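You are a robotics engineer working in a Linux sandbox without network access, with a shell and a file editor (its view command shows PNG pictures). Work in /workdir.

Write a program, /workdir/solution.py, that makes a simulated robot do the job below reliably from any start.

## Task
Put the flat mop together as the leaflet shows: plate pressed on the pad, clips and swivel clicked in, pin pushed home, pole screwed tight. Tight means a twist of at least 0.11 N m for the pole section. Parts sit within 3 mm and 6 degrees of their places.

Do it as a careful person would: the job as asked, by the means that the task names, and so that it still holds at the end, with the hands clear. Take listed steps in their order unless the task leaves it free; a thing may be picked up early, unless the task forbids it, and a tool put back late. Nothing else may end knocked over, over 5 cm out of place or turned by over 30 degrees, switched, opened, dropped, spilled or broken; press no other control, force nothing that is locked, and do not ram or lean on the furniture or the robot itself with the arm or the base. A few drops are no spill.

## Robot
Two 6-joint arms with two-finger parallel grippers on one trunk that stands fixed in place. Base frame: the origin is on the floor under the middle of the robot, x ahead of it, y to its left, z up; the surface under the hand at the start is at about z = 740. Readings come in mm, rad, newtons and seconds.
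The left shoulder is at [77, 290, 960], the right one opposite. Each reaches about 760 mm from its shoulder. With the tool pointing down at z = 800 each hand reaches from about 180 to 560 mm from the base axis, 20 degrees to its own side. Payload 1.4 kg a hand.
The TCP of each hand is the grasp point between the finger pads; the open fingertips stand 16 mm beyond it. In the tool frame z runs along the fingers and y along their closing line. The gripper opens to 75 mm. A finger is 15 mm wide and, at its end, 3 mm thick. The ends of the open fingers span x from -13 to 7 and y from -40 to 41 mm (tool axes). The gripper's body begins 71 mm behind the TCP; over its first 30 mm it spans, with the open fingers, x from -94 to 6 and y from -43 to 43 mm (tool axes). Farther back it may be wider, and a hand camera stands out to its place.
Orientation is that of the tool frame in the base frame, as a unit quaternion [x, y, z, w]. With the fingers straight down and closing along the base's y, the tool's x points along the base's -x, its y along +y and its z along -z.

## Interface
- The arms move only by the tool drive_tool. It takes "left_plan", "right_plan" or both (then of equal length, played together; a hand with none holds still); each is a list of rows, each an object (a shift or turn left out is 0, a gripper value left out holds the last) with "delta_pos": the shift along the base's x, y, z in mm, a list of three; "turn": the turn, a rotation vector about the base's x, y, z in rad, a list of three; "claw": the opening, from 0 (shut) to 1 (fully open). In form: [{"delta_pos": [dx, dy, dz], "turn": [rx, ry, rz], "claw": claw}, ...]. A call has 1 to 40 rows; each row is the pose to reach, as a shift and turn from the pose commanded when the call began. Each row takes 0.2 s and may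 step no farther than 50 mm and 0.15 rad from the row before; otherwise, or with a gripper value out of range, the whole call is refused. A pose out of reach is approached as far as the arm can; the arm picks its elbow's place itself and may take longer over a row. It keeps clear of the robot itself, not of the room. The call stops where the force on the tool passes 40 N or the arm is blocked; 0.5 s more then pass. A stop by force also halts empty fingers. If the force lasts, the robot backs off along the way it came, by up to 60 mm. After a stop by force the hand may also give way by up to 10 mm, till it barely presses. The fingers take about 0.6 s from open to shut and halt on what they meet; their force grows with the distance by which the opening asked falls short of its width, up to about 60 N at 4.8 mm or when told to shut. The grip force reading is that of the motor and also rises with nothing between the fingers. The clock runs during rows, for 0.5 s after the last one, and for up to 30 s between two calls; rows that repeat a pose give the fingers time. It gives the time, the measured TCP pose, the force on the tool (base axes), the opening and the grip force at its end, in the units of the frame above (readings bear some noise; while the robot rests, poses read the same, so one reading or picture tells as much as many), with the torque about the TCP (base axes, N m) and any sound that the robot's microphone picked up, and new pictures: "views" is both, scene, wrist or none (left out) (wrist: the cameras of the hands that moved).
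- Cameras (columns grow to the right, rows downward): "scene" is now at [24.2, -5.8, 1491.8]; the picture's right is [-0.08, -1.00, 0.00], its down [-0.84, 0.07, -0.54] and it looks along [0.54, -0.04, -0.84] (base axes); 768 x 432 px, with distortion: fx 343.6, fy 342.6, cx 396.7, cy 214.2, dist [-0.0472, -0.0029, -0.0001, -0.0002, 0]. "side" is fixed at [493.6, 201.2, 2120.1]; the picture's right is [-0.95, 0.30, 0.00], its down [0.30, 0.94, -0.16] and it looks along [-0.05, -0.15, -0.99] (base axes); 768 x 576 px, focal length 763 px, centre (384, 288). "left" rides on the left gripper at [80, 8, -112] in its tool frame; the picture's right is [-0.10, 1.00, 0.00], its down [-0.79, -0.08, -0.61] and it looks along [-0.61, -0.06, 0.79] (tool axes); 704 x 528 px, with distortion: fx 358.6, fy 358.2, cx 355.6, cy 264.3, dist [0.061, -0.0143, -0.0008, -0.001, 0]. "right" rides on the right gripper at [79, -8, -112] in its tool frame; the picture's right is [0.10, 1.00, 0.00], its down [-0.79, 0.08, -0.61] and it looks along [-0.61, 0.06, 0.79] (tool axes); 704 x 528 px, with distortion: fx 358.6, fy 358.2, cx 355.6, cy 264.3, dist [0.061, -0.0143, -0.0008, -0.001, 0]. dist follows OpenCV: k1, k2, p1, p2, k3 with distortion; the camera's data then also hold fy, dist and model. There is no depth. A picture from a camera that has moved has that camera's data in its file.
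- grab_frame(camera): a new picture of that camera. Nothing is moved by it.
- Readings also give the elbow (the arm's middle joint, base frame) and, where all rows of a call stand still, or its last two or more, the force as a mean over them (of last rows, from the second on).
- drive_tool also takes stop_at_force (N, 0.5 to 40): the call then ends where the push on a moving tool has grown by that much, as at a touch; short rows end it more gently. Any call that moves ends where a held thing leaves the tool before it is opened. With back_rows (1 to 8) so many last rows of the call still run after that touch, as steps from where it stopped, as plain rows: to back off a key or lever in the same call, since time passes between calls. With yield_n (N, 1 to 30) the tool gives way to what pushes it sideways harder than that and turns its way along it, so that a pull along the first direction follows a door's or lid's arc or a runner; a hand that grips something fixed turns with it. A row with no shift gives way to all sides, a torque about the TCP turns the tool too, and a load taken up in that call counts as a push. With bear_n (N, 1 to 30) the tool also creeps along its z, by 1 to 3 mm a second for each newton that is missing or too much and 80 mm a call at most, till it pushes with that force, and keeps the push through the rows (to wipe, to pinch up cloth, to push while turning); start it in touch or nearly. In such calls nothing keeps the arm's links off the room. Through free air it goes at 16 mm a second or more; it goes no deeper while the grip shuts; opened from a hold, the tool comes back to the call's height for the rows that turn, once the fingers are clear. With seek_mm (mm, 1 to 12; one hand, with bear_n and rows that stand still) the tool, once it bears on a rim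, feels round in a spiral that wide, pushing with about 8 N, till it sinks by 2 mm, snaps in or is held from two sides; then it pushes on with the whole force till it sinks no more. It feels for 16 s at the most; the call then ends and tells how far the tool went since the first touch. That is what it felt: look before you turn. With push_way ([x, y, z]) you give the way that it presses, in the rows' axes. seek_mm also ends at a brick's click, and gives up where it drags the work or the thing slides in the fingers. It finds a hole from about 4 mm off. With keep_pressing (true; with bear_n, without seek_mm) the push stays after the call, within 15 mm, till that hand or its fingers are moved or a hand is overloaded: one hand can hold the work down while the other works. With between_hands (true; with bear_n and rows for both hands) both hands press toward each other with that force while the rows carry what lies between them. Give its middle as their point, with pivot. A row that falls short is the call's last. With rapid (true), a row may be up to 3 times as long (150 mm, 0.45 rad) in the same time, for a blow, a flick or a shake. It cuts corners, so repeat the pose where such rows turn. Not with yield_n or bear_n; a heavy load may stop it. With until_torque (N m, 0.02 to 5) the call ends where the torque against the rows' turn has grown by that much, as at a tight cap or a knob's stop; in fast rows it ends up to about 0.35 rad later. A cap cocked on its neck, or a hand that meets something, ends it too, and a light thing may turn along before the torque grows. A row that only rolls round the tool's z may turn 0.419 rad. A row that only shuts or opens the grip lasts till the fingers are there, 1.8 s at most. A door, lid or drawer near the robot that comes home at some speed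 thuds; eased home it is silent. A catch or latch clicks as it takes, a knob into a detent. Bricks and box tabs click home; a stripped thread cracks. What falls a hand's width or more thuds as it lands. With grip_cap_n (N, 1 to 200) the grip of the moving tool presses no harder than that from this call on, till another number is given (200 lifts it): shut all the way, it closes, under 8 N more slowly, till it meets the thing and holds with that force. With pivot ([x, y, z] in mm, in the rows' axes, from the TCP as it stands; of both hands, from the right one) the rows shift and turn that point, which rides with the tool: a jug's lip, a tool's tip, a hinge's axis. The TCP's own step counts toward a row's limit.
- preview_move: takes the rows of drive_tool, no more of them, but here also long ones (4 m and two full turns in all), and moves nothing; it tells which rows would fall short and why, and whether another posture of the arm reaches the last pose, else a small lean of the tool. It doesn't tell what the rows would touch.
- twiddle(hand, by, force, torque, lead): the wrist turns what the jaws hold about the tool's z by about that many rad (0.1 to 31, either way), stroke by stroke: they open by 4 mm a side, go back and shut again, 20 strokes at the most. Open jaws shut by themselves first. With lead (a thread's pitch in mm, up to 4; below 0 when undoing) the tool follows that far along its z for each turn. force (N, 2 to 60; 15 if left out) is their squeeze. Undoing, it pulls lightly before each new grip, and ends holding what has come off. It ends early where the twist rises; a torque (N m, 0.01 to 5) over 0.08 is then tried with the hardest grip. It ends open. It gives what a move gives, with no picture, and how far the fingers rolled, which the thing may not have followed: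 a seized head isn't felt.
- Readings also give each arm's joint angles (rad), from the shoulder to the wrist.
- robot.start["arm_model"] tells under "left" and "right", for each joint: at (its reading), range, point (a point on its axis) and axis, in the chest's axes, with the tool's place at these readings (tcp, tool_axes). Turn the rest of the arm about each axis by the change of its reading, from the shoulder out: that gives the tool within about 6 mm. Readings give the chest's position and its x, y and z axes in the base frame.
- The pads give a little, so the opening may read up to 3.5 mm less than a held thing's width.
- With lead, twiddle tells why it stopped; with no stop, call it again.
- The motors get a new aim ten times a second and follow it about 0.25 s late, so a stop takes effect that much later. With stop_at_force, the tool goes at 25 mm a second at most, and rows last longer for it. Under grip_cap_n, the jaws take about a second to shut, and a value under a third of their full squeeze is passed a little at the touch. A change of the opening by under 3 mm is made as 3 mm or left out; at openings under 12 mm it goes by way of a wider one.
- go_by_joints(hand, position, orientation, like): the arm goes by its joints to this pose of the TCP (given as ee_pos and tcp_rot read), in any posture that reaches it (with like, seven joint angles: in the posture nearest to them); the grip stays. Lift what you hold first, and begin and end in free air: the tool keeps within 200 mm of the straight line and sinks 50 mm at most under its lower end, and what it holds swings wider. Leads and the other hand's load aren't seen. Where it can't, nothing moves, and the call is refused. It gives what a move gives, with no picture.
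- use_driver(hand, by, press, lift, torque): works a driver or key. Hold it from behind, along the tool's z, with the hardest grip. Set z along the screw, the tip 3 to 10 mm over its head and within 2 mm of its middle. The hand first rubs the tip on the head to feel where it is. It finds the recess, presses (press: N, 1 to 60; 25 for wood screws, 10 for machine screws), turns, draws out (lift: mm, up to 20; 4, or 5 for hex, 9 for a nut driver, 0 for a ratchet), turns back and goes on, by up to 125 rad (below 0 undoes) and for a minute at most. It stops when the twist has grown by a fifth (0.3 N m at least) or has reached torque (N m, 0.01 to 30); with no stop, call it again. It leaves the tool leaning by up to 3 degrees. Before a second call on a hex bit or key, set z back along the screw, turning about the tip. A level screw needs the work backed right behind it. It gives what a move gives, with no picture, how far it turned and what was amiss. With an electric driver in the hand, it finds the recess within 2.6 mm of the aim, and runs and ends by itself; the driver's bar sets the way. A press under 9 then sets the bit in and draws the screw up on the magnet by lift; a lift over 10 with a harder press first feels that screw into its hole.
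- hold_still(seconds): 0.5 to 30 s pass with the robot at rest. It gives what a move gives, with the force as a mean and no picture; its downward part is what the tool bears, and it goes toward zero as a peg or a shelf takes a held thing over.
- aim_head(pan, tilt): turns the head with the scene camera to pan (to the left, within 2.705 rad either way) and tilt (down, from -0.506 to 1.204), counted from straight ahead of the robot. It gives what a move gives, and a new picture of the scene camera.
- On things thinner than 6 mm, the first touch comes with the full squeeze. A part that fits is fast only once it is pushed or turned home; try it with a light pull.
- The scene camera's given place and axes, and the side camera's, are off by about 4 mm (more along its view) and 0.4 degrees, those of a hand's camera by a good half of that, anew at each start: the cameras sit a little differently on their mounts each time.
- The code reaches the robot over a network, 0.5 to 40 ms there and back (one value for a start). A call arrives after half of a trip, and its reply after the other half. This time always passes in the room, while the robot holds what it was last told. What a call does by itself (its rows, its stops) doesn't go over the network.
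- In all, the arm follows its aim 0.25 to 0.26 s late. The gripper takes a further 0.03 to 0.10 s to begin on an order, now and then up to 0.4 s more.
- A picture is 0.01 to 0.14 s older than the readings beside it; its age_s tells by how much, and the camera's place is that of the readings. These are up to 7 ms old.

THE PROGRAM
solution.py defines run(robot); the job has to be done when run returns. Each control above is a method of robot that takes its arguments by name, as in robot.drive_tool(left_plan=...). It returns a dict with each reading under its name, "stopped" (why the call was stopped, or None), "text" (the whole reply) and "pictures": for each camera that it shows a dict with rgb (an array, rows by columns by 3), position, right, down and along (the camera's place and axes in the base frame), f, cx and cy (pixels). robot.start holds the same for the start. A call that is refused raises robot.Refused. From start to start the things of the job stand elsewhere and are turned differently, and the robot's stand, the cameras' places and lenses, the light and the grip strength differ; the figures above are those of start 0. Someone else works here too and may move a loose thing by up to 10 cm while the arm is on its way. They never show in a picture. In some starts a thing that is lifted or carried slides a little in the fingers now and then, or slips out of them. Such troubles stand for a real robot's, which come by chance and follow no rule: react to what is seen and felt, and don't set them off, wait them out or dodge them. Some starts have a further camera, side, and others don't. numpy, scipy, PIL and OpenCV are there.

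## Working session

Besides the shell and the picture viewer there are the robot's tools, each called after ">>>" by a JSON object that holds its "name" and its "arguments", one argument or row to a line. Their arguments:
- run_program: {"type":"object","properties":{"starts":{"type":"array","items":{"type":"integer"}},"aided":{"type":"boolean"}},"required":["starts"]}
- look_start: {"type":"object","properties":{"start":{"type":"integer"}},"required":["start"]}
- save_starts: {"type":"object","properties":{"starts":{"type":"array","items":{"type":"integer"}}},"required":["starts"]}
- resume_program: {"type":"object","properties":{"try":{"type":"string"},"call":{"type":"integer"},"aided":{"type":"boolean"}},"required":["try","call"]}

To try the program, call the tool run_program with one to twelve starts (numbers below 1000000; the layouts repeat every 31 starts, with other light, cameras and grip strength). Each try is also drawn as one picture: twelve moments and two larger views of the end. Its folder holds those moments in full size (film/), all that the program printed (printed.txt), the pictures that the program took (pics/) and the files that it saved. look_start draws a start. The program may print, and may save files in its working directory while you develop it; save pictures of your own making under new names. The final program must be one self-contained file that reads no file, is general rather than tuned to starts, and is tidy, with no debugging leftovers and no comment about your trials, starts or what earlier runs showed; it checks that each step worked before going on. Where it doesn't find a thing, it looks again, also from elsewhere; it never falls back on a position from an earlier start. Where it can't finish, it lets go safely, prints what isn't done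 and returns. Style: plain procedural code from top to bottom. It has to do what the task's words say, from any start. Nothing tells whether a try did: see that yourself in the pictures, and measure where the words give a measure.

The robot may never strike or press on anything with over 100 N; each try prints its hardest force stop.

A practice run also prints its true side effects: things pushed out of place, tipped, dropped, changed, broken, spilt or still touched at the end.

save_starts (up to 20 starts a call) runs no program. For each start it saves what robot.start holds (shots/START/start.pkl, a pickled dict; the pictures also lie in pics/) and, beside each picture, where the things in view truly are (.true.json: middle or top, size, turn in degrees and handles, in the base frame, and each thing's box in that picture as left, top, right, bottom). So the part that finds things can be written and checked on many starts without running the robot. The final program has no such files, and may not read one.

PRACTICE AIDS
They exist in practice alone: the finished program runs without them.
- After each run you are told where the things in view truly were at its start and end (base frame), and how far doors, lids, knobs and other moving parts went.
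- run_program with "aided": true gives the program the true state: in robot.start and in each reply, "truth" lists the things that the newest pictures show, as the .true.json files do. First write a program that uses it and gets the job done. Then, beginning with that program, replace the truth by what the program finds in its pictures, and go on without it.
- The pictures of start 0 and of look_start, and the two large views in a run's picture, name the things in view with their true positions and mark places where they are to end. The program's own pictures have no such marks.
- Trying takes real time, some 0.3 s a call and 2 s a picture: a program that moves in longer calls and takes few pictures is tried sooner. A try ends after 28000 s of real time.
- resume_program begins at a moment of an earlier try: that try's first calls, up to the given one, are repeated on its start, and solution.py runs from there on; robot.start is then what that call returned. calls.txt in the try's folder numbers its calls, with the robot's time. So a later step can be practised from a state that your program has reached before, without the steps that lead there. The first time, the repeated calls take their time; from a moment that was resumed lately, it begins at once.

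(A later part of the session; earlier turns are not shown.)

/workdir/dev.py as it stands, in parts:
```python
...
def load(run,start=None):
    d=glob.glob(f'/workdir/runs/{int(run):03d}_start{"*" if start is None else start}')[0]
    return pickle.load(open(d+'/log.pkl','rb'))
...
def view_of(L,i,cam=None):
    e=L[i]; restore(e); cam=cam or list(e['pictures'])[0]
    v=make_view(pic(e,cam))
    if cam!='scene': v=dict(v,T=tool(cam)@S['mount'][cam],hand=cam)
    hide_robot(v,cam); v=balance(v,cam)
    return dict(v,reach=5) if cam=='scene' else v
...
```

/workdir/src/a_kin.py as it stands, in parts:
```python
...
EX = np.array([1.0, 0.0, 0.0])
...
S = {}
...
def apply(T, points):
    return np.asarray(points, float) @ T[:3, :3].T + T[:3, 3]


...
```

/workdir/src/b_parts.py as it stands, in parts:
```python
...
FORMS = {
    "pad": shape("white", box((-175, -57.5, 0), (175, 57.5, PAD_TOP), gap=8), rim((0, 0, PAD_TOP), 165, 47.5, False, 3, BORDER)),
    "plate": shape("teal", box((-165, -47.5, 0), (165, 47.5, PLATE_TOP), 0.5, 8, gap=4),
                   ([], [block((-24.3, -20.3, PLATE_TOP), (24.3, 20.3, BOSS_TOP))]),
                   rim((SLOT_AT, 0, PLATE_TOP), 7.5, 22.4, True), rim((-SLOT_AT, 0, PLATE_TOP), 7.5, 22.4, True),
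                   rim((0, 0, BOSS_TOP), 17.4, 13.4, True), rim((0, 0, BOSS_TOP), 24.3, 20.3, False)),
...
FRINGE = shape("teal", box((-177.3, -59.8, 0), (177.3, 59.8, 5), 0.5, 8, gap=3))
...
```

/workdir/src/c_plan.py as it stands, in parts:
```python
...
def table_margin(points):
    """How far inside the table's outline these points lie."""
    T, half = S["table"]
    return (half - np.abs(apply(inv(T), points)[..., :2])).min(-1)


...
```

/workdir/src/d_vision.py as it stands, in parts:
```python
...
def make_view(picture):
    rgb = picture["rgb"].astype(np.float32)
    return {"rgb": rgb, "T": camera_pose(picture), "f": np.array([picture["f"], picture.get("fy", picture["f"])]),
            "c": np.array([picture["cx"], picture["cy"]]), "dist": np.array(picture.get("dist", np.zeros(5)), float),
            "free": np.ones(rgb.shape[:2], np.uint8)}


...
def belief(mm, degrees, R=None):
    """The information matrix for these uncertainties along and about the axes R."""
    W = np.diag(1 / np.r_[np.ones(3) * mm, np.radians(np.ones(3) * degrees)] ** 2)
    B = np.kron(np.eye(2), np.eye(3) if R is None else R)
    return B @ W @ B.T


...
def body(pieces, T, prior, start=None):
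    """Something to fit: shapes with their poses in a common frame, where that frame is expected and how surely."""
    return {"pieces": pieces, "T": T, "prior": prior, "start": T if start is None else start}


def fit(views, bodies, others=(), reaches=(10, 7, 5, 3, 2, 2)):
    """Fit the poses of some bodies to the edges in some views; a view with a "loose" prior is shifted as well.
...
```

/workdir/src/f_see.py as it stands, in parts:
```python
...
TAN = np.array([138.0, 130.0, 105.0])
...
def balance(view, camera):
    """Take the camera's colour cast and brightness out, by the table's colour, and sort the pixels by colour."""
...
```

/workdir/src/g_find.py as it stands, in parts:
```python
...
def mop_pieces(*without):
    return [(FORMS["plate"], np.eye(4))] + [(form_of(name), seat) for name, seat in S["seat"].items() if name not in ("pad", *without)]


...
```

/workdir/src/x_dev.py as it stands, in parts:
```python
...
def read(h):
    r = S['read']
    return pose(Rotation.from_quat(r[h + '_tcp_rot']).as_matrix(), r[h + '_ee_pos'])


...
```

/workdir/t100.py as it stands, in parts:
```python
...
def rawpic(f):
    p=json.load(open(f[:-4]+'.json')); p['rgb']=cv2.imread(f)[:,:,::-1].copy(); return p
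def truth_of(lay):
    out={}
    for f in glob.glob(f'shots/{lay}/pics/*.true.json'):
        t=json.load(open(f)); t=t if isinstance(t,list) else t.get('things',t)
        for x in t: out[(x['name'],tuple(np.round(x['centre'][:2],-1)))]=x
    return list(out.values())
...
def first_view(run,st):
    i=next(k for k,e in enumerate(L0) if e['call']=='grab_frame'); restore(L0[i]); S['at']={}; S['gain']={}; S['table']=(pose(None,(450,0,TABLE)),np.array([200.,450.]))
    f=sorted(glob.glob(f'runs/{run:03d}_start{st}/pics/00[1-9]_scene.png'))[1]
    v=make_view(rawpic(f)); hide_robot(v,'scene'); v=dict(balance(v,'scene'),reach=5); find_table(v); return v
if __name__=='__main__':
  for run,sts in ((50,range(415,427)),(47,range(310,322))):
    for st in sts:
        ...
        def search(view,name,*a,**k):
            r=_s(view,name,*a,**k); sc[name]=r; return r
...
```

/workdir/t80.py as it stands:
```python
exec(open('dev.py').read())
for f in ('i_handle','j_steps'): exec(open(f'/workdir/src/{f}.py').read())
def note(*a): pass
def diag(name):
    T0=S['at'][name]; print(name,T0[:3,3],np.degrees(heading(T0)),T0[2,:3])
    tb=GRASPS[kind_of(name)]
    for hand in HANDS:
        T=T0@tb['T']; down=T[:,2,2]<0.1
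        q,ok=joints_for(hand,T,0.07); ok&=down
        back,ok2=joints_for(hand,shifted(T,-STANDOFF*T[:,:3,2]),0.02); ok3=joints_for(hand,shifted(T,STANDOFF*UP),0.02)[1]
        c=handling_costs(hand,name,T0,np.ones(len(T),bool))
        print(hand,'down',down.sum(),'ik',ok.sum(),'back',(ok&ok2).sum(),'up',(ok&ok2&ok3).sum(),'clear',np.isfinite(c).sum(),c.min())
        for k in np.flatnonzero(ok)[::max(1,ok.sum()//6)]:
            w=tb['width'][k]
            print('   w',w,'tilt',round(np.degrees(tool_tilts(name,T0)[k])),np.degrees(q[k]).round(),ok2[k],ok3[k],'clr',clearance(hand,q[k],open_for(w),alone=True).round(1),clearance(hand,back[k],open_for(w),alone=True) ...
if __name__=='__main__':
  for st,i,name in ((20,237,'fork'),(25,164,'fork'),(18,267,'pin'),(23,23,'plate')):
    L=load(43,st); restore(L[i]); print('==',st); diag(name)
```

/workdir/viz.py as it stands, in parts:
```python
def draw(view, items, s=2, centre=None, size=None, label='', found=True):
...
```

View /workdir/v/a.png

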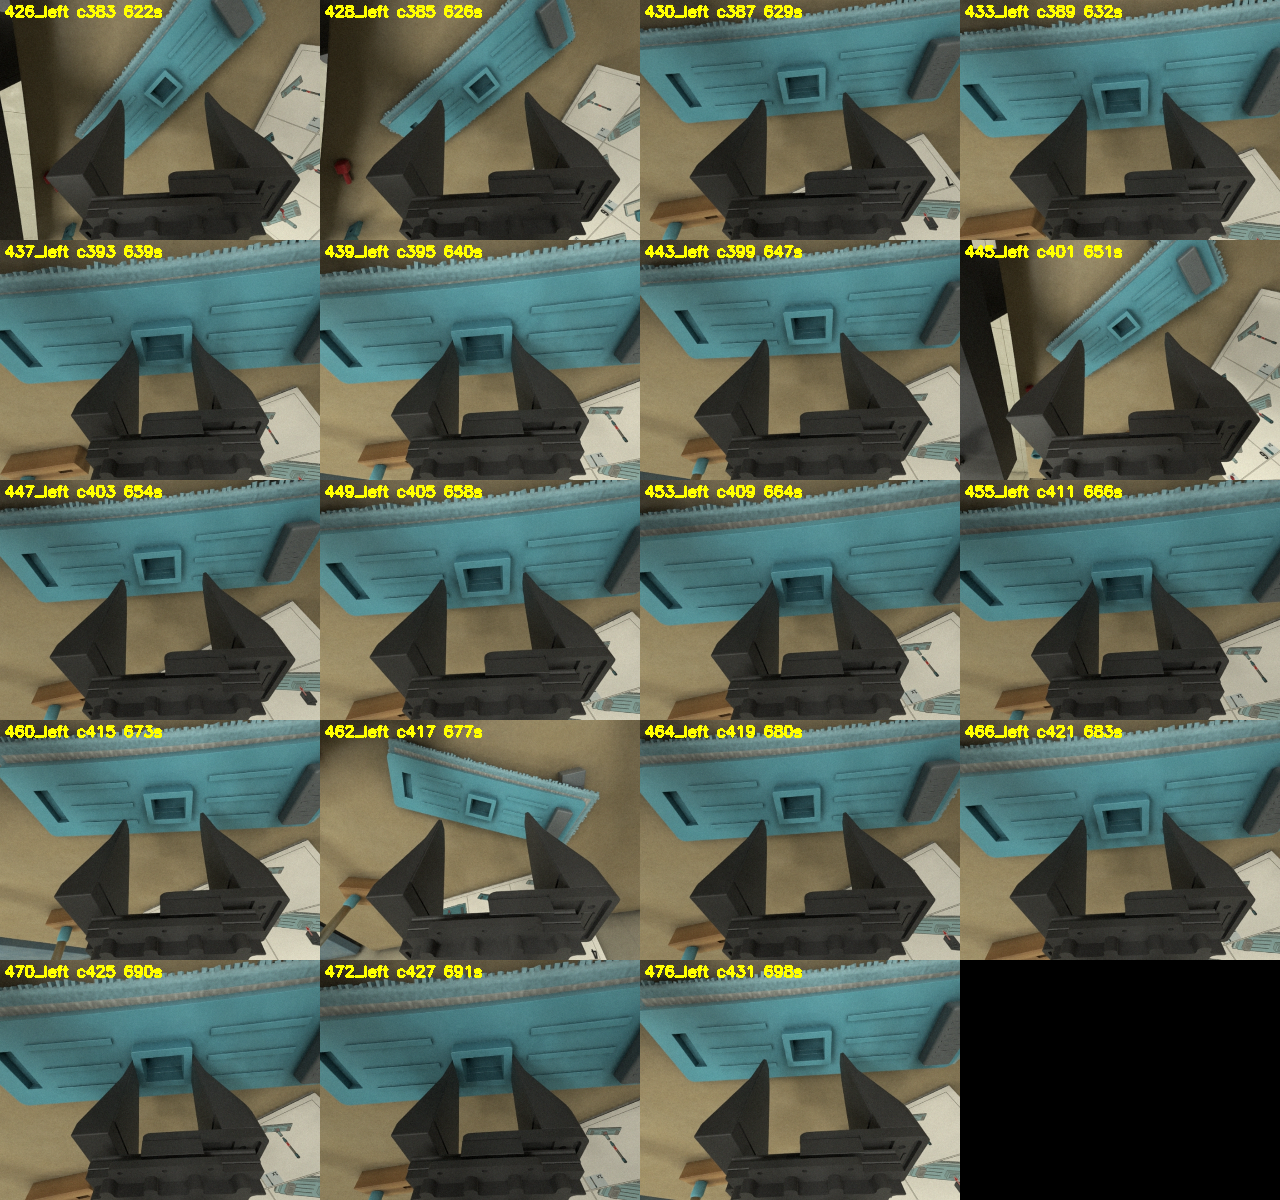

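```bash
cd /workdir && cat p.sh; for d in runs/043_* runs/044_* runs/048_*; do grep -h "fringe" $d/printed.txt | cut -c1-200 | sed "s|^|$(basename $d) |"; done | head -50
```

```text
#!/bin/bash
# p.sh RUN START [from-pattern] : compact printed log
f=$(ls -d /workdir/runs/$(printf %03d $((10#$1)))_start$2)/printed.txt
sed -n "/${3:-.}/,\$p" $f | grep -v -e calibrate -e '^ *$' -e 'stops so far.: [^}]*}$' -e 'survey \[\]' -e '\] x \[' | sed -e 's/array//g' -e 's/  */ /g' -e 's/\.0\([], ]\)/\1/g' | cut -c1-${W:-210}
043_start14 [84 t=153] fringe 2 0.57 248 [ 0.69 -0.31 -9.03  0.   -0.    0.15] <pad [368.0, -53.0, 744.0] -128.0 0> <plate [367.0, -53.0, 761.0] -128.0 0>
043_start15 [130 t=227] fringe 2 0.57 219 [-0.61  1.1  -8.99 -0.   -0.    0.09] <pad [406.0, 20.0, 744.0] -134.0 0> <plate [407.0, 19.0, 761.0] -134.0 0>
043_start16 [83 t=151] fringe 2 0.41 140 [ 2.76  1.35 -9.04  0.   -0.   -0.08] <pad [398.0, 43.0, 744.0] 55.0 0> <plate [398.0, 41.0, 761.0] -125.0 0>
043_start16 [192 t=316] fringe 2 0.58 251 [ 0.62 -0.24 -9.02  0.    0.    0.02] <pad [398.0, 43.0, 744.0] 55.0 0> <plate [397.0, 42.0, 761.0] -125.0 0>
043_start17 [93 t=174] fringe 2 0.57 233 [ 0.07  0.86 -9.01  0.    0.   -0.02] <pad [331.0, 146.0, 744.0] 73.0 0> <plate [332.0, 147.0, 761.0] -107.0 0>
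043_start18 [76 t=151] fringe 2 0.54 206 [-0.04  0.46 -9.    0.   -0.    0.47] <pad [383.0, 20.0, 744.0] -134.0 0> <plate [383.0, 19.0, 761.0] 46.0 0>
043_start19 [98 t=190] fringe 2 0.57 217 [ 0.57 -0.31 -9.   -0.   -0.   -0.13] <pad [375.0, 64.0, 744.0] -125.0 0> <plate [375.0, 64.0, 761.0] -125.0 0>
043_start20 [121 t=204] fringe 2 0.62 252 [ 0.44  1.29 -9.    0.   -0.    0.13] <pad [384.0, 74.0, 744.0] -116.0 0> <plate [385.0, 73.0, 761.0] -116.0 0>
043_start21 [84 t=151] fringe 2 0.53 255 [-0.48 -1.23 -9.02 -0.   -0.    0.37] <pad [415.0, -23.0, 744.0] -142.0 0> <plate [415.0, -22.0, 761.0] -143.0 0>
043_start22 [90 t=165] fringe 2 0.6 239 [-0.82 -2.36 -9.01  0.   -0.    0.16] <pad [421.0, 12.0, 744.0] -118.0 0> <plate [419.0, 13.0, 761.0] -118.0 0>
043_start24 [98 t=196] fringe 2 0.59 236 [-0.72 -0.11 -9.    0.   -0.   -0.19] <pad [369.0, 33.0, 744.0] 54.0 0> <plate [368.0, 33.0, 761.0] -125.0 0>
043_start25 [76 t=135] fringe 2 0.6 216 [ 0.14 -0.21 -9.02  0.   -0.   -0.05] <pad [403.0, 62.0, 744.0] -126.0 0> <plate [403.0, 61.0, 761.0] -126.0 0>
044_start14 [76 t=150] fringe 2 0.55 212 [ 0.26  0.91 -9.    0.   -0.    0.03] <pad [370.0, 67.0, 744.0] -120.0 0> <plate [371.0, 67.0, 761.0] -120.0 0>
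044_start18 [90 t=170] fringe 2 0.55 211 [-0.51  0.2  -8.99 -0.   -0.    0.03] <pad [382.0, 19.0, 744.0] -134.0 0> <plate [382.0, 18.0, 761.0] 46.0 0>
044_start20 [88 t=154] fringe 2 0.59 228 [-0.89  0.76 -9.    0.   -0.    0.27] <pad [384.0, 73.0, 744.0] -116.0 0> <plate [385.0, 73.0, 761.0] -116.0 0>
044_start23 [183 t=300] fringe 2 0.57 193 [-1.75 -0.08 -9.    0.   -0.   -0.08] <pad [409.0, 80.0, 744.0] -125.0 0> <plate [410.0, 82.0, 761.0] -125.0 0>
044_start25 [88 t=160] fringe 2 0.6 215 [ 0.01 -1.1  -9.01  0.   -0.   -0.04] <pad [405.0, 59.0, 744.0] -126.0 0> <plate [404.0, 60.0, 761.0] -126.0 0>
044_start26 [98 t=186] fringe 2 0.48 204 [-1.67  1.21 -9.02  0.    0.    0.23] <pad [383.0, 38.0, 744.0] -124.0 0> <plate [384.0, 37.0, 761.0] -124.0 0>
044_start27 [93 t=186] fringe 2 0.56 171 [-1.47  2.23 -8.98 -0.   -0.    0.13] <pad [397.0, 68.0, 744.0] -116.0 0> <plate [399.0, 68.0, 761.0] 64.0 0>
044_start28 [237 t=552] fringe 2 0.6 240 [ 3.88 -1.06 -9.01  0.   -0.    0.16] <pad [336.0, 20.0, 744.0] -127.0 0> <plate [334.0, 20.0, 761.0] -127.0 0>
044_start28 [333 t=707] fringe 2 0.67 316 [ 1.19  0.28 -9.02  0.   -0.    0.21] <pad [341.0, 23.0, 744.0] -127.0 0> <plate [340.0, 20.0, 761.0] -127.0 0>
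044_start29 [99 t=184] fringe 2 0.58 213 [ 0.93  0.84 -8.99  0.   -0.    0.59] <pad [376.0, 58.0, 744.0] -122.0 0> <plate [376.0, 57.0, 761.0] -123.0 0>
044_start30 [83 t=152] fringe 2 0.6 211 [-1.05  0.69 -9.01  0.    0.   -0.09] <pad [380.0, 52.0, 744.0] 55.0 0> <plate [381.0, 53.0, 761.0] -125.0 0>
044_start31 [176 t=297] fringe 2 0.51 248 [ 4.15 -0.71 -9.05  0.01 -0.    0.08] <pad [425.0, -24.0, 744.0] -135.0 0> <plate [421.0, -27.0, 761.0] -135.0 0>
044_start31 [279 t=474] fringe 2 0.54 267 [-0.68 -1.65 -9.06  0.   -0.   -0.33] <pad [425.0, -23.0, 744.0] -135.0 0> <plate [425.0, -21.0, 761.0] -134.0 0>
044_start34 [86 t=158] fringe 2 0.55 245 [ 0.55 -0.22 -9.01  0.   -0.   -0.14] <pad [419.0, -53.0, 744.0] -100.0 0> <plate [419.0, -54.0, 761.0] -99.0 0>
044_start34 [118 t=206] fringe 2 0.56 273 [ 0.87 -0.25 -9.01 -0.   -0.   -0.09] <pad [354.0, 2.0, 744.0] -126.0 0> <plate [354.0, 1.0, 761.0] -126.0 0>
048_start312 [196 t=393] fringe 2 0.54 221 [ 0.31  0.19 -9.02  0.    0.    0.12] <pad [399.0, 53.0, 744.0] 53.0 0> <plate [399.0, 53.0, 761.0] -127.0 0>
048_start317 [158 t=292] fringe 2 0.6 227 [ 1.61 -0.74 -9.02  0.   -0.    0.11] <pad [400.0, 37.0, 744.0] -127.0 0> <plate [400.0, 37.0, 761.0] -127.0 0>
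```

```bash
cd /workdir && for d in runs/043_* runs/044_* runs/048_*; do echo "$(basename $d) bench $(grep -c '\] bench' $d/printed.txt) $(grep -h '\] bench' $d/printed.txt | sed 's/.*t=\([0-9]*\)\] bench \[\(.*\)749. *\] *\([-0-9]*\)[.0-9e-]* \([0-9]*\).*/t\1:(\2)\3:c\4/' | tr -s ' ' | tr '\n' ' ')"; done | cut -c1-260; grep -h "clip\|TROUBLE" runs/044_start14/printed.txt | cut -c1-170 | head -40
```

```text
043_start14 bench 1 t136:(370. -40. )54:c4 
043_start15 bench 2 t200:(415. 20. )45:c2 t400:(405. 35. )20:c1 
043_start16 bench 3 t133:(400. 40. )54:c0 t302:(400. 40. )54:c0 t434:(435. 15. )20:c1 
043_start17 bench 2 t145:(340. 140. )71:c7 t283:(435. -45. )20:c3 
043_start18 bench 2 t125:(385. 20. )45:c3 t264:(390. 15. )20:c0 
043_start19 bench 2 t174:(370. 60. )54:c0 t349:(390. 15. )20:c0 
043_start20 bench 2 t177:(385. 80. )63:c1 t366:(435. -65. )20:c5 
043_start21 bench 2 t134:(415. -20. )37:c5 t312:(405. -25. )20:c1 
043_start22 bench 2 t136:(430. 20. )63:c2 t296:(480. 15. )20:c5 
043_start23 bench 0 
043_start24 bench 2 t180:(370. 40. )-125:c0 t315:(390. 15. )-159:c0 
043_start25 bench 2 t117:(400. 60. )54:c0 t253:(420. 15. )20:c2 
044_start14 bench 2 t125:(370. 80. )63:c1 t558:(360. -5. )20:c2 
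044_start18 bench 2 t145:(385. 20. )45:c3 t555:(390. 15. )20:c0 
044_start20 bench 2 t128:(385. 80. )63:c1 t330:(435. -65. )20:c5 
044_start23 bench 2 t282:(415. 80. )54:c1 t437:(360. 75. )20:c2 
044_start25 bench 2 t142:(400. 60. )54:c0 t259:(420. 15. )20:c2 
044_start26 bench 2 t160:(385. 40. )54:c0 t547:(375. 15. )20:c0 
044_start27 bench 2 t157:(400. 60. )63:c0 t322:(435. 15. )20:c1 
044_start28 bench 3 t524:(340. 20. )54:c2 t693:(340. 20. )54:c2 t860:(360. 35. )20:c1 
044_start29 bench 2 t166:(385. 60. )54:c0 t297:(405. 15. )20:c1 
044_start30 bench 2 t135:(385. 60. )54:c0 t345:(375. 15. )20:c0 
044_start31 bench 3 t276:(415. -20. )45:c3 t450:(415. -20. )45:c3 t637:(420. 15. )20:c1 
044_start34 bench 2 t190:(355. 0. )54:c3 t374:(345. 15. )20:c1 
048_start312 bench 2 t375:(385. 60. )54:c0 t556:(405. 15. )20:c0 
048_start317 bench 2 t274:(400. 40. )54:c0 t391:(435. 15. )20:c1 
[4 t=8] survey {'leaflet': 0.91, 'plate': 0.82, 'pad': 0.85, 'holder': 0.56, 'pole': 0.59, 'socket': 0.61, 'pin': 0.31, 'fork': 0.89, 'clip1': 0.87, 'clip2': 0.46}
[76 t=150] STEP first clip clicked in
[80 t=155] spot clip1 (0.58, 48, 0.66, array([-14.81,   5.89,  -1.65,  -0.07,   0.  ,   3.7 ]))
[80 t=155] plan clip1 left final 26 tilts [0.07 0.  ] [432.18 200.38 752.7 ]
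[82 t=161] spot clip1 (0.83, 69, 9, array([1.53, 0.23, 1.5 , 0.03, 0.23, 0.32]))
[84 t=164] spot clip1 (0.82, 69, 9, array([-0.41,  0.56, -1.15, -0.17, -0.08, -0.15]))
[88 t=170] load clip1 0.85 36 [ 1.47 -0.13  0.24 -0.17 -0.35 -0.  ]
[90 t=175] load clip1 0.85 36 [ 0.59  0.   -0.77  0.18  0.57 -0.11]
[93 t=179] seat clip1 0.98 0.92 [-0.24  2.01 19.02  0.41  0.06  0.07] <plate [371.0, 67.0, 761.0] -120.0 0> <clip [184.0, -76.0, 751.0] 3.0 0> <clip [437.0, 184.0, 782.0]
[97 t=189] seat clip1 0.94 0.93 [-0.15  0.45  1.81  0.26 -0.3  -0.21] <plate [371.0, 67.0, 761.0] -120.0 0> <clip [184.0, -76.0, 751.0] 3.0 0> <clip [438.0, 184.0, 765.0]
[97 t=189] insert clip1 0 1.8 0.5 [1.2 0.4 2.5]
[109 t=199] STEP second clip clicked in
[113 t=206] spot clip2 None
[115 t=210] spot clip2 None
[117 t=213] spot clip2 None
[119 t=218] look round {'leaflet': 0.9, 'holder': 0.55, 'pole': 0.59, 'socket': 0.61, 'pin': 0.3, 'fork': 0.9, 'clip2': 0.54} {'clip2'}
[125 t=235] examine clip2 3 (0.28, 0.15, array([-1.  ,  0.  ,  0.01]), array([676.21, 644.58, 753.9 ])) <clip [184.0, -76.0, 751.0] 3.0 0> <clip [437.0, 183.0, 764.0] 60.
[127 t=243] hunt clip2 [260. 520. 765.] (0.2, 0.53)
[130 t=256] hunt clip2 [ 420. -340.  765.] (0.31, 0.11)
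[133 t=270] hunt clip2 [580.  80. 765.] None
[136 t=280] hunt clip2 [ 600. -140.  765.] None
[138 t=283] hunt clip2 [ 500. -500.  765.] (0.51, 0.55)
[144 t=296] examine clip2 3 (0.25, 0.2, array([-0.99,  0.  , -0.13]), array([ 475.9 , -816.35,  757.34])) <clip [184.0, -76.0, 751.0] 3.0 0> <clip [437.0, 183.0, 764.0] 6
[147 t=306] hunt clip2 [260. 520. 765.] (0.71, 0.58)
[153 t=318] examine clip2 3 (0.27, 0.19, array([ 0., -0.,  1.]), array([235.04, 633.65, 752.45])) <clip [184.0, -76.0, 751.0] 3.0 0> <clip [437.0, 183.0, 764.0] 60.0 0>
[153 t=318] TROUBLE the clip can't be found
[159 t=327] look round {'leaflet': 0.9, 'holder': 0.57, 'pole': 0.59, 'socket': 0.61, 'pin': 0.32, 'fork': 0.88, 'clip2': 0.4} {'clip2'}
[159 t=327] STEP second clip clicked in
[165 t=336] examine clip2 3 (0.14, 0.16, array([ 0.,  0., -1.]), array([215.6 , 638.68, 750.54])) <clip [184.0, -76.0, 751.0] 3.0 0> <clip [437.0, 183.0, 764.0] 60.0 0>
[167 t=343] look round {'leaflet': 0.91, 'holder': 0.56, 'pole': 0.6, 'socket': 0.62, 'pin': 0.31, 'fork': 0.89, 'clip2': 0.41} {'clip2'}
[173 t=361] examine clip2 3 (0.57, 0.37, array([0.01, 0.  , 1.  ]), array([187.4 , -68.48, 750.54])) <clip [184.0, -76.0, 751.0] 3.0 0> <clip [437.0, 183.0, 764.0] 60.0 0
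[176 t=378] plan clip2 right final 62 tilts [19.66 20.  ] [307.42 -40.33 752.7 ]
[179 t=394] spot clip2 (0.67, 52, 9, array([-1.04, -0.77,  0.81,  0.02,  0.01,  0.05]))
[185 t=407] load clip2 0.98 60 [ 1.44  0.11 -0.1  -0.09  1.15  0.36]
[188 t=410] load clip2 0.98 60 [ 0.08 -0.03 -0.01  0.11  0.32  0.06]
[191 t=412] load clip2 0.98 60 [-0.03  0.08  0.08 -0.03  0.1   0.05]
[192 t=412] TROUBLE the mop isn't where it was seen
[203 t=438] look round {'leaflet': 0.9, 'plate': 0.82, 'holder': 0.54, 'pole': 0.59, 'socket': 0.61, 'pin': 0.28, 'fork': 0.9, 'clip2': 0.79} {'clip2', 'plate'}
[205 t=444] STEP second clip clicked in
[212 t=460] examine clip2 3 (0.75, 0.73, array([ 0.01, -0.01,  1.  ]), array([ 332.97, -480.82,  750.75])) <clip [316.0, -492.0, 751.0] 26.0 0> <clip [437.0, 183.0, 764.0
```

```bash
cd /workdir && grep -n "FRINGE" -B1 -A6 src/b_parts.py | head -60; cat viz.py | head -30; cat > t101.py <<'EOF'
import glob,re,numpy as np
rows=[]
for f in sorted(glob.glob('runs/0[34]*/printed.txt')):
    for l in open(f):
        m=re.search(r'\[(\d+) t=\d+\] fringe (\d) ([\d.]+) (\d+) \[ *(\S+) +(\S+) .*<pad \[(\S+), (\S+), \S+\] (\S+) .*<plate \[(\S+), (\S+), \S+\] (\S+)',l)
        if m:
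            c,n,sc,cnt,a,b,px,py,_,qx,qy,h=map(float,m.groups()); h=np.radians(h%180)
            d=np.array([px-qx,py-qy]); t=np.array([d@[np.cos(h),np.sin(h)],d@[-np.sin(h),np.cos(h)]])
            rows.append((f[5:-12],int(c),sc,cnt,a,b,*t))
for r in rows:
    m,t=np.array(r[4:6]),np.array(r[6:8]); e=min((m-t,-m-t),key=np.linalg.norm)
    if np.linalg.norm(e)>1.2: print(r[:4],m,t.round(1),e.round(1))
E=np.array([min((np.array(r[4:6])-r[6:8],-np.array(r[4:6])-r[6:8]),key=np.linalg.norm) for r in rows if r[0]>'037'])
print(len(E),np.sqrt((E**2).mean(0)))
EOF
python3 t101.py
```

```text
28-}
29:FRINGE = shape("teal", box((-177.3, -59.8, 0), (177.3, 59.8, 5), 0.5, 8, gap=3))
30-
31-# The ways in which each thing can rest, as turns from upright, the likeliest first.
32-QUARTER = math.pi / 2
33-RESTS = {"clip": [np.eye(3), spin(1, 1.03), spin(1, QUARTER), spin(1, math.pi)], "socket": [np.eye(3), spin(0, QUARTER), spin(1, QUARTER)],
34-         "fork": [spin(0, QUARTER), np.eye(3), spin(1, QUARTER), spin(0, math.pi)], "pole": [np.eye(3), spin(0, QUARTER)],
35-         "pin": [np.eye(3), spin(0, -0.17), spin(0, QUARTER)]}
def draw(view, items, s=2, centre=None, size=None, label='', found=True):
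    h, w = view['free'].shape
    if centre is None: centre, size = (w / 2, h / 2), (w, h)
    o = np.array(centre) - np.array(size) / 2
    M = np.float32([[s, 0, -s * o[0]], [0, s, -s * o[1]]])
    img = view['rgb'].copy(); img[view['free'] == 0, 0] += 30
    im = cv2.warpAffine(np.clip(img[:, :, ::-1], 0, 255).astype(np.uint8), M, (int(size[0] * s), int(size[1] * s)), flags=cv2.INTER_CUBIC)
    for it in items:
        form, T = it[:2]
        X, uv, n, k, _ = visible_edges(view, form, T, it[2] if len(it) > 2 else ())
        if not len(X): continue
        off, q = find_edges(view, form['colour'], uv, n, k, 3)
        for a, b, c in zip(uv, off, q):
            col = (0, 255, 0) if c > 0.3 and abs(b) < 0.8 else (0, 255, 255) if c > 0.3 else (255, 0, 255)
            cv2.circle(im, tuple(np.round((a - o) * s * 8).astype(int)), 8, col, -1, cv2.LINE_AA, 3)
    cv2.putText(im, label, (3, 14), 0, 0.5, (0, 255, 255), 1)
    return im
('043_start17', 93, 0.57, 233.0) [0.07 0.86] [-1.2  0.7] [1.3 0.2]
('044_start26', 98, 0.48, 204.0) [-1.67  1.21] [0.3 1.4] [-1.9 -0.2]
('044_start28', 237, 0.6, 240.0) [ 3.88 -1.06] [ 1.2 -1.6] [2.7 0.5]
('044_start28', 333, 0.67, 316.0) [1.19 0.28] [3. 1.] [-1.8 -0.7]
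('048_start317', 158, 0.6, 227.0) [ 1.61 -0.74] [0. 0.] [ 1.6 -0.7]
45 [0.82230381 0.43306966]
```

```bash
cd /workdir && cat > t102.py <<'EOF'
exec(open('t80.py').read().split("if __name__")[0])
rows=[]
for run,st,c in ((44,28,237),(44,28,333),(44,26,98),(48,317,158)):
    L=load(run,st); idx=[i for i in range(c,0,-1) if L[i]['call']=='grab_frame'][:2][::-1]
    after=L[c+1]['S']['seat']['pad']; ims=[]
    for i in idx:
        v=view_of(L,i); r=fit([v],[body(mop_pieces(),L[c+1]['S']['at']['plate'],belief(4,1))],[],(14,10,7,5,3,2,2))[0]
        ims.append(draw(v,[(FRINGE,r['T']@after,[(FORMS['plate'],r['T'])]),(FORMS['plate'],r['T'])],1,label=f'{st} {i}'))
    rows.append(np.hstack(ims))
cv2.imwrite('v/a.png',np.vstack(rows[:2])); cv2.imwrite('v/b.png',np.vstack(rows[2:]))
EOF
timeout 500 python3 t102.py 2>&1 | tail
```

```text
(no output)
```

View /workdir/v/a.png

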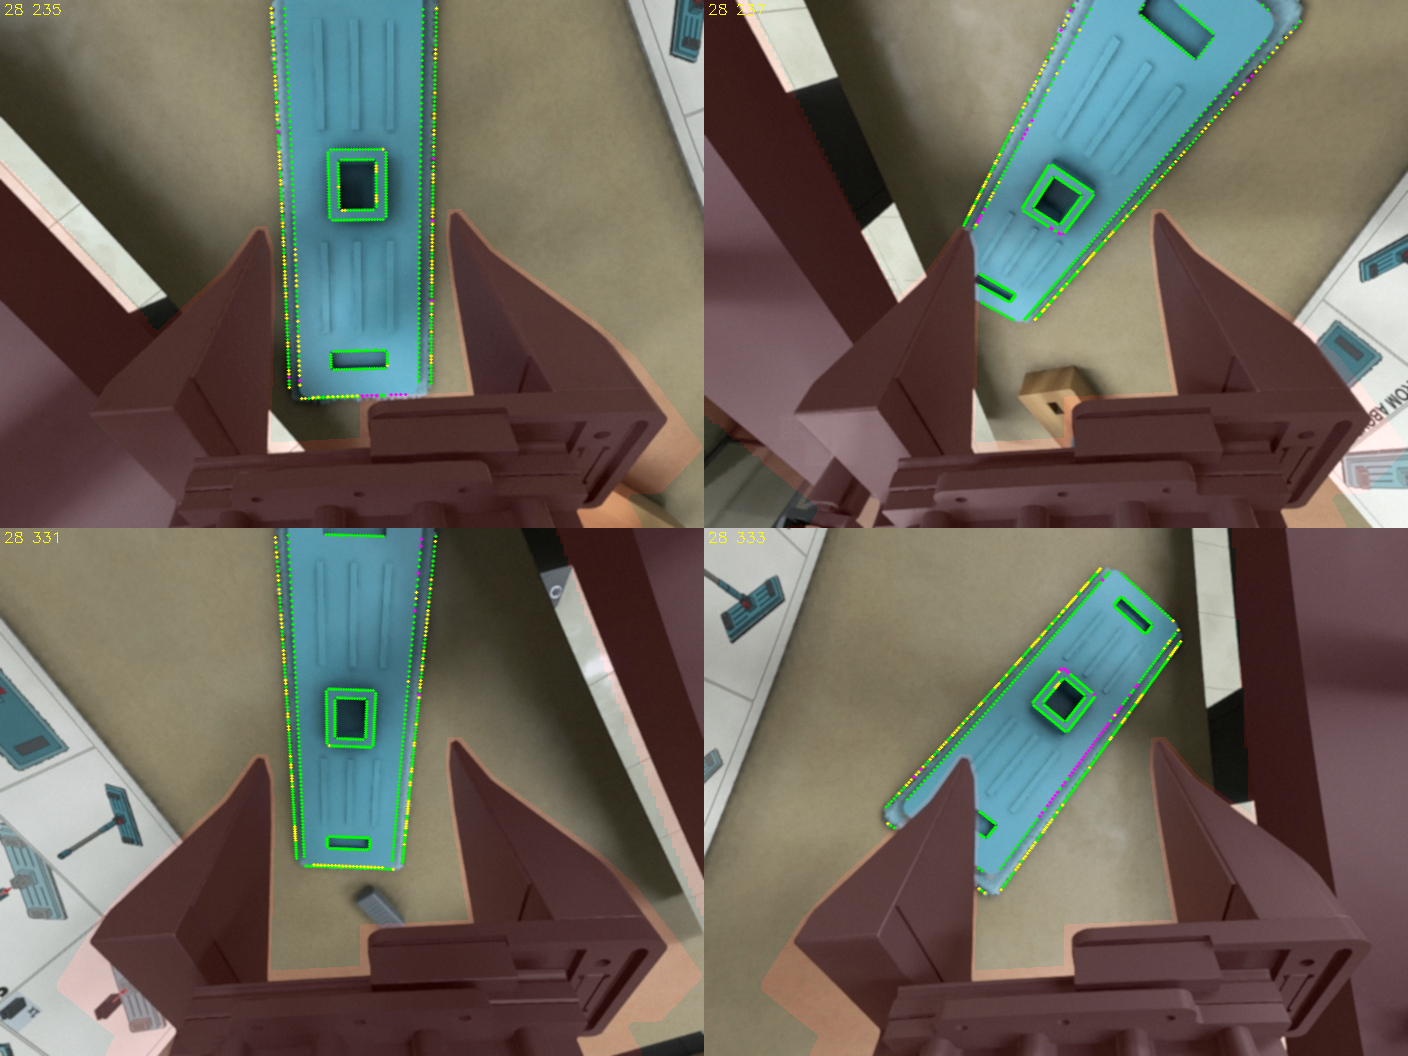

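```bash
cd /workdir && cat > t103.py <<'EOF'
exec(open('t100.py').read().split("if __name__=='__main__':\n  for run")[0])
v=first_view(50,417); print(S['table'][0][:2,3],S['table'][1]); tab=S['table']
ims=[]
fs=sorted(glob.glob('runs/050_start417/pics/*_left.png')+glob.glob('runs/050_start417/pics/*_right.png'))
sel=[f for f in fs if int(os.path.basename(f)[:3]) in (10,23,31)]+[f for f in fs if 526<=int(os.path.basename(f)[:3])<=541][-6:] if (os:=__import__('os')) else 0
for f in sel:
    cam=f.split('_')[-1][:-4]; w=make_view(rawpic(f)); w['free'][330:]=0; w=balance(w,cam)
    im=np.clip(w['rgb'][:,:,::-1],0,255).astype(np.uint8).copy(); im[w['is']['grey']]=(0,200,0)
    L=np.log((cv2.GaussianBlur(w['rgb'],(0,0),1.0)+4)/(TAN+4)); red,blue,light=L[...,0]-L[...,1],L[...,2]-L[...,1],L[...,1]
    pale=(blue>0.13)&(red>-0.33)&(red<0.1); im[pale&(light<=-1.1)]=(0,0,200); im[pale&(light<=-1.4)]=(200,0,200)
    ims.append(cv2.putText(cv2.resize(im,(440,330)),os.path.basename(f),(4,16),0,.5,(0,255,255),2))
cv2.imwrite('v/a.png',np.vstack([np.hstack(ims[k:k+3]) for k in range(0,9,3)]))
for run,sts in ((50,range(415,427)),(47,range(310,322))):
    for st in sts:
        v=first_view(run,st); P=np.array([t['centre'] for t in truth_of(st%31) if 'leaflet' not in t['name']],float)
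        T,h=S['table']; c=apply(T,np.array([(a*h[0],b*h[1],0) for a in(-1,1) for b in(-1,1)]))
        print(st,'min margin',np.maximum(table_margin(P),table_margin(P+45*EX)).min().round(),'x',np.sort(c[:,0]).round(),'y',np.sort(c[:,1]).round())
EOF
timeout 500 python3 t103.py 2>&1 | tail -30
```

```text
[515.02 -74.65] [684.69 352.84]
415 min margin 129.0 x [203. 207. 907. 911.] y [-606. -603.  759.  762.]
416 min margin 118.0 x [169. 175. 852. 858.] y [-758. -755.  589.  592.]
417 min margin 67.0 x [159. 165. 865. 871.] y [-761. -758.  609.  611.]
418 min margin 156.0 x [203. 206. 912. 915.] y [-806. -804.  559.  561.]
419 min margin 165.0 x [253. 253. 966. 967.] y [-616. -615.  756.  756.]
420 min margin 137.0 x [248. 248. 956. 956.] y [-799. -799.  553.  554.]
421 min margin 79.0 x [164. 166. 876. 878.] y [-723. -722.  653.  654.]
422 min margin 139.0 x [168. 172. 849. 853.] y [-648. -646.  699.  701.]
423 min margin 134.0 x [245. 257. 958. 971.] y [-816. -809.  555.  562.]
424 min margin 147.0 x [202. 205. 914. 917.] y [-770. -769.  608.  609.]
425 min margin 127.0 x [ 296.  300. 1018. 1022.] y [-732. -730.  648.  650.]
426 min margin 102.0 x [157. 169. 858. 870.] y [-673. -667.  701.  706.]
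310 min margin 128.0 x [242. 251. 951. 961.] y [-707. -702.  660.  665.]
311 min margin 112.0 x [163. 168. 865. 870.] y [-827. -825.  552.  554.]
312 min margin 140.0 x [206. 209. 907. 909.] y [-653. -651.  703.  704.]
313 min margin 115.0 x [170. 174. 869. 872.] y [-764. -762.  606.  607.]
314 min margin 90.0 x [174. 176. 865. 867.] y [-619. -618.  743.  744.]
315 min margin 158.0 x [247. 255. 952. 960.] y [-655. -651.  700.  705.]
316 min margin 136.0 x [203. 206. 905. 907.] y [-815. -813.  546.  547.]
317 min margin 129.0 x [250. 250. 961. 962.] y [-659. -659.  707.  707.]
318 min margin 143.0 x [ 295.  295. 1002. 1002.] y [-706. -706.  655.  655.]
319 min margin 134.0 x [201. 206. 914. 919.] y [-669. -667.  706.  709.]
320 min margin 117.0 x [204. 210. 903. 909.] y [-662. -659.  696.  699.]
321 min margin 125.0 x [163. 163. 860. 860.] y [-809. -809.  552.  552.]
```

View /workdir/v/a.png

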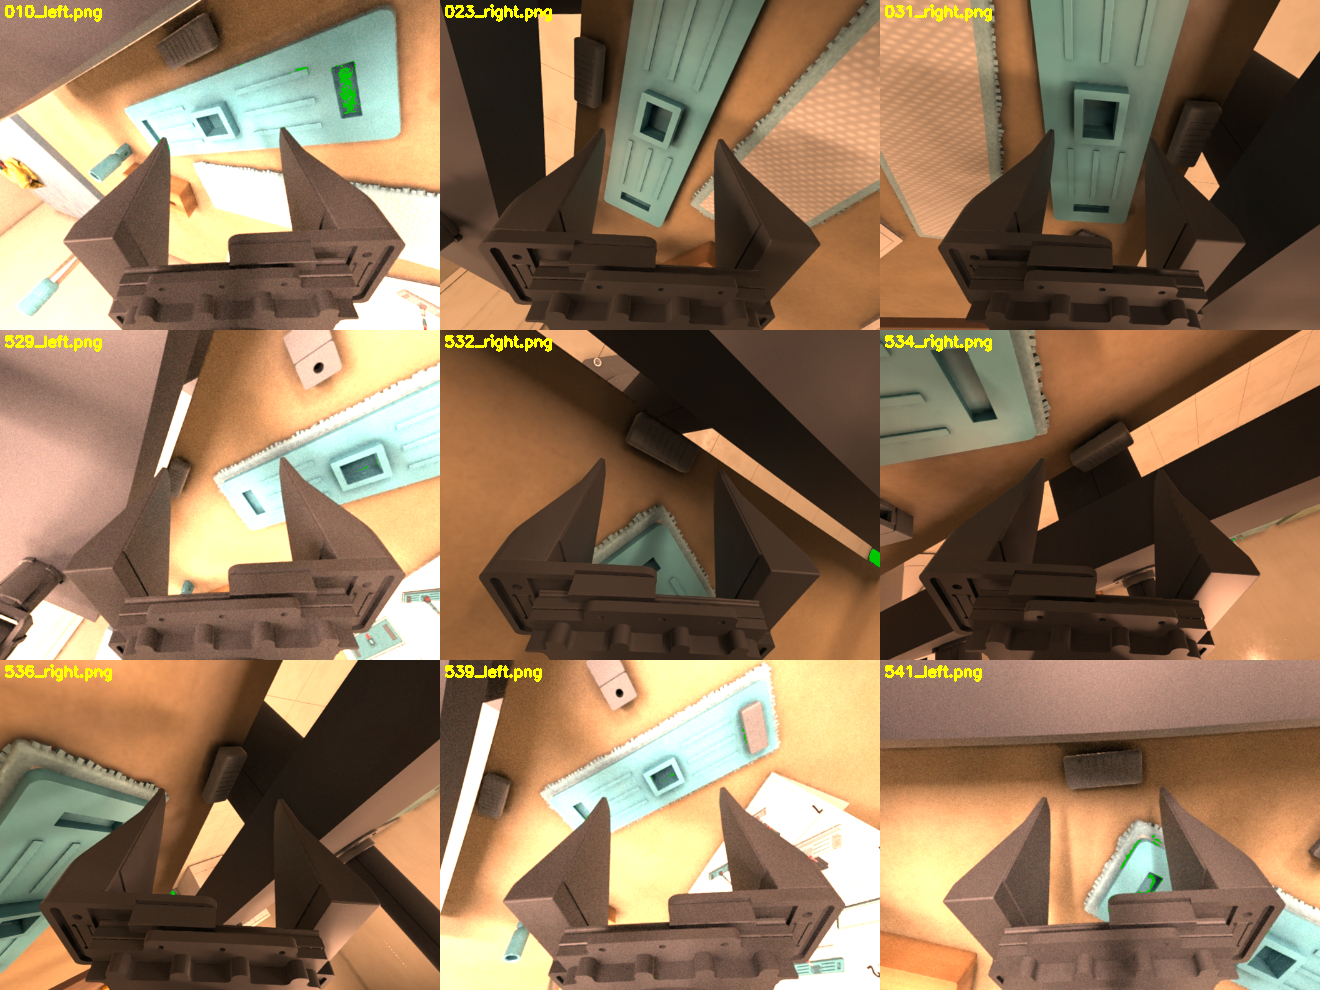

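```bash
cd /workdir && cat > t103.py <<'EOF'
import os
exec(open('t100.py').read().split("if __name__=='__main__':\n  for run")[0])
v=first_view(50,417)
ims=[]
fs=sorted(glob.glob('runs/050_start417/pics/*_left.png')+glob.glob('runs/050_start417/pics/*_right.png'))
sel=[f for f in fs if int(os.path.basename(f)[:3]) in (10,23,31)]+[f for f in fs if 526<=int(os.path.basename(f)[:3])<=541][-6:]
for cam,f in (('left','105_left'),('right','386_right')):
    S['gain'][cam]=TAN/np.median(rawpic(f'runs/050_start417/pics/{f}.png')['rgb'][80:250,250:450].reshape(-1,3),axis=0)
g0=dict(S['gain'])
for f in sel:
    cam=f.split('_')[-1][:-4]; w=make_view(rawpic(f)); w['free'][250:]=0; S['gain']=dict(g0); w=balance(w,cam)
    im=np.clip(w['rgb'][:,:,::-1],0,255).astype(np.uint8).copy(); im[w['is']['grey']]=(0,200,0)
    L=np.log((cv2.GaussianBlur(w['rgb'],(0,0),1.0)+4)/(TAN+4)); red,blue,light=L[...,0]-L[...,1],L[...,2]-L[...,1],L[...,1]
    pale=(blue>0.13)&(red>-0.33)&(red<0.1); im[pale&(light<=-1.1)]=(0,0,200); im[pale&(light<=-1.4)]=(200,0,200); im[pale&(light<=-1.7)]=(200,0,0)
    ims.append(cv2.putText(cv2.resize(im,(440,330)),os.path.basename(f)+' %.2f'%(S['gain'][cam][1]/g0[cam][1]),(4,16),0,.5,(0,255,255),2))
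cv2.imwrite('v/a.png',np.vstack([np.hstack(ims[k:k+3]) for k in range(0,9,3)]))
EOF
timeout 500 python3 t103.py 2>&1 | tail -30; sed -n 60,135p src/d_vision.py
```

```text
    length = np.linalg.norm(out, axis=1)
    out /= np.maximum(length, 1e-6)[:, None]
    flat = kind >= RIM
    way = np.where(flat[:, None], form["n2"], form["n1"] + form["n2"])
    out[(kind != BARREL) & ((out * way).sum(1) < 0)] *= -1
    keep = (length > 0.2) & np.where(flat, f1 > 0.2, (kind == BARREL) | (f1 * f2 < 0))
    if (kind == BORDER).any():
        keep &= (kind == BORDER) == ("hand" in view)
    index = np.flatnonzero(keep)
    P, out = (form["core"] + out * form["radius"][:, None])[index], out[index]
    ok = ~crosses(form["solids"], eye, P, -0.35, 1.0)
    ok &= flat[index] | ~crosses(form["solids"], eye, P + 1.2 * out, 0.0, 9.0)
    X = apply(T, P)
    for other, U in others:
        back = inv(U)
        ok &= ~crosses(other["solids"], apply(back, view["T"][:3, 3]), apply(back, X), 0.3, 0.99)
        if other["colour"] == form["colour"]:
            ok &= flat[index] | ~crosses(other["painted"], apply(back, view["T"][:3, 3]), apply(back @ T, P + 1.2 * out), 0.0, 9.0)
    uv = project(view, X)
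    h, w = view["free"].shape
    ok &= (uv > 4).all(1) & (uv < (w - 5, h - 5)).all(1) & ((X - view["T"][:3, 3]) @ view["T"][:3, 2] > 30)
    ok[ok] = view["free"][uv[ok, 1].round().astype(int), uv[ok, 0].round().astype(int)] > 0
    X, uv, index = X[ok], uv[ok], index[ok]
    t = project(view, X + 0.1 * form["tangent"][index] @ T[:3, :3].T) - uv
    normal = t[:, ::-1] * (1, -1) / np.maximum(np.linalg.norm(t, axis=1), 1e-9)[:, None]
    normal *= np.sign(((project(view, X + 0.1 * out[ok] @ T[:3, :3].T) - uv) * normal).sum(1))[:, None]
    return X, uv, normal, kind[index], index


def tint(rgb):
    """How far a colour leans to blue-green (above 0) or to red (below 0), whatever its brightness."""
    cool = (rgb[..., 1] + rgb[..., 2]) / 2
    return (cool - rgb[..., 0]) / (cool + rgb[..., 0] + 12)


TINTS = {"teal": (0.13, 1.0), "grey": (-0.01, 0.13), "red": (-1.0, -0.28), "white": (-0.02, 0.2), "wood": (-0.35, -0.14),
         "paper": (-0.05, 0.06), "dark": (-0.1, 0.15)}


def find_edges(view, colour, uv, normal, kind, reach):
    """For each sample the offset of the best edge along its normal (px), and that edge's quality (0 to 1)."""
    s = np.arange(-reach - 3.0, reach + 3.01, 0.5)
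    along = normal[:, ::-1] * (1, -1)
    grid = (uv[:, None] + normal[:, None] * s[None, :, None]).astype(np.float32)
    profile = sum(cv2.remap(view["rgb"], grid + (k * along[:, None]).astype(np.float32), None, cv2.INTER_LINEAR,
                            borderMode=cv2.BORDER_REPLICATE) for k in (-1.5, -0.5, 0.5, 1.5)) / 4
    n = len(s)
    inside, outside = profile[:, 1:n - 9], profile[:, 9:n - 1]
    step = profile[:, 3:n - 7] - profile[:, 7:n - 3]
    light = (inside.mean(2) + outside.mean(2)) / 2 + 15
    low, high = TINTS[colour]
    own = tint(inside)
    belongs = np.exp(-(np.maximum(0, np.maximum(low - own, own - high)) / 0.05) ** 2)
    change = own - tint(outside)
    if colour == "teal":
        change = np.maximum(change, 0)
    elif (kind == BORDER).any():
        change, belongs = np.minimum(change, 0), np.exp(-(np.maximum(0, np.maximum(-0.03 - own, own - 0.07)) / 0.04) ** 2)
    hue_step = ((step[..., 1] + step[..., 2]) / 2 - step[..., 0]) / light * np.sign(change)
    outline = np.maximum(hue_step, 0) * np.clip(np.abs(change) / 0.08, 0, 1)
    if colour == "grey":
        shaded = (inside.mean(2) < 70) & (own > -0.07) & (own < 0.2)
        backdrop = (outside.mean(2) > 160) | (tint(outside) < -0.04) | (tint(outside) > 0.17) | (tint(outside) < 0.02) & (outside.mean(2) > 100)
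        outline += 0.2 * np.maximum(-step.mean(2) / light, 0) * (shaded & backdrop)
        belongs = np.maximum(belongs, shaded)
    belongs = belongs * cv2.remap(view["free"], grid[:, 5:n - 5].copy(), None, cv2.INTER_NEAREST)
    response = np.where((kind == RIM)[:, None], np.maximum(step.mean(2) / light * (-1 if colour == "dark" else 1), 0), outline)
    mid = response[:, 1:-1]
    peak = (mid >= response[:, :-2]) & (mid > response[:, 2:])
    at = s[6:n - 6]
    strength = mid * belongs[:, 1:-1] * peak
    best = (np.sqrt(strength) * np.exp(-0.7 * (at / reach) ** 2)).argmax(1)
    rows = np.arange(len(uv))
    a, b, c = (response[rows, best + k] for k in range(3))
    offset = at[best] + 0.25 * np.clip((a - c) / np.minimum(a - 2 * b + c, -1e-6), -1, 1)
    return offset, np.clip((strength[rows, best] - 0.035) / 0.07, 0, 1)
```

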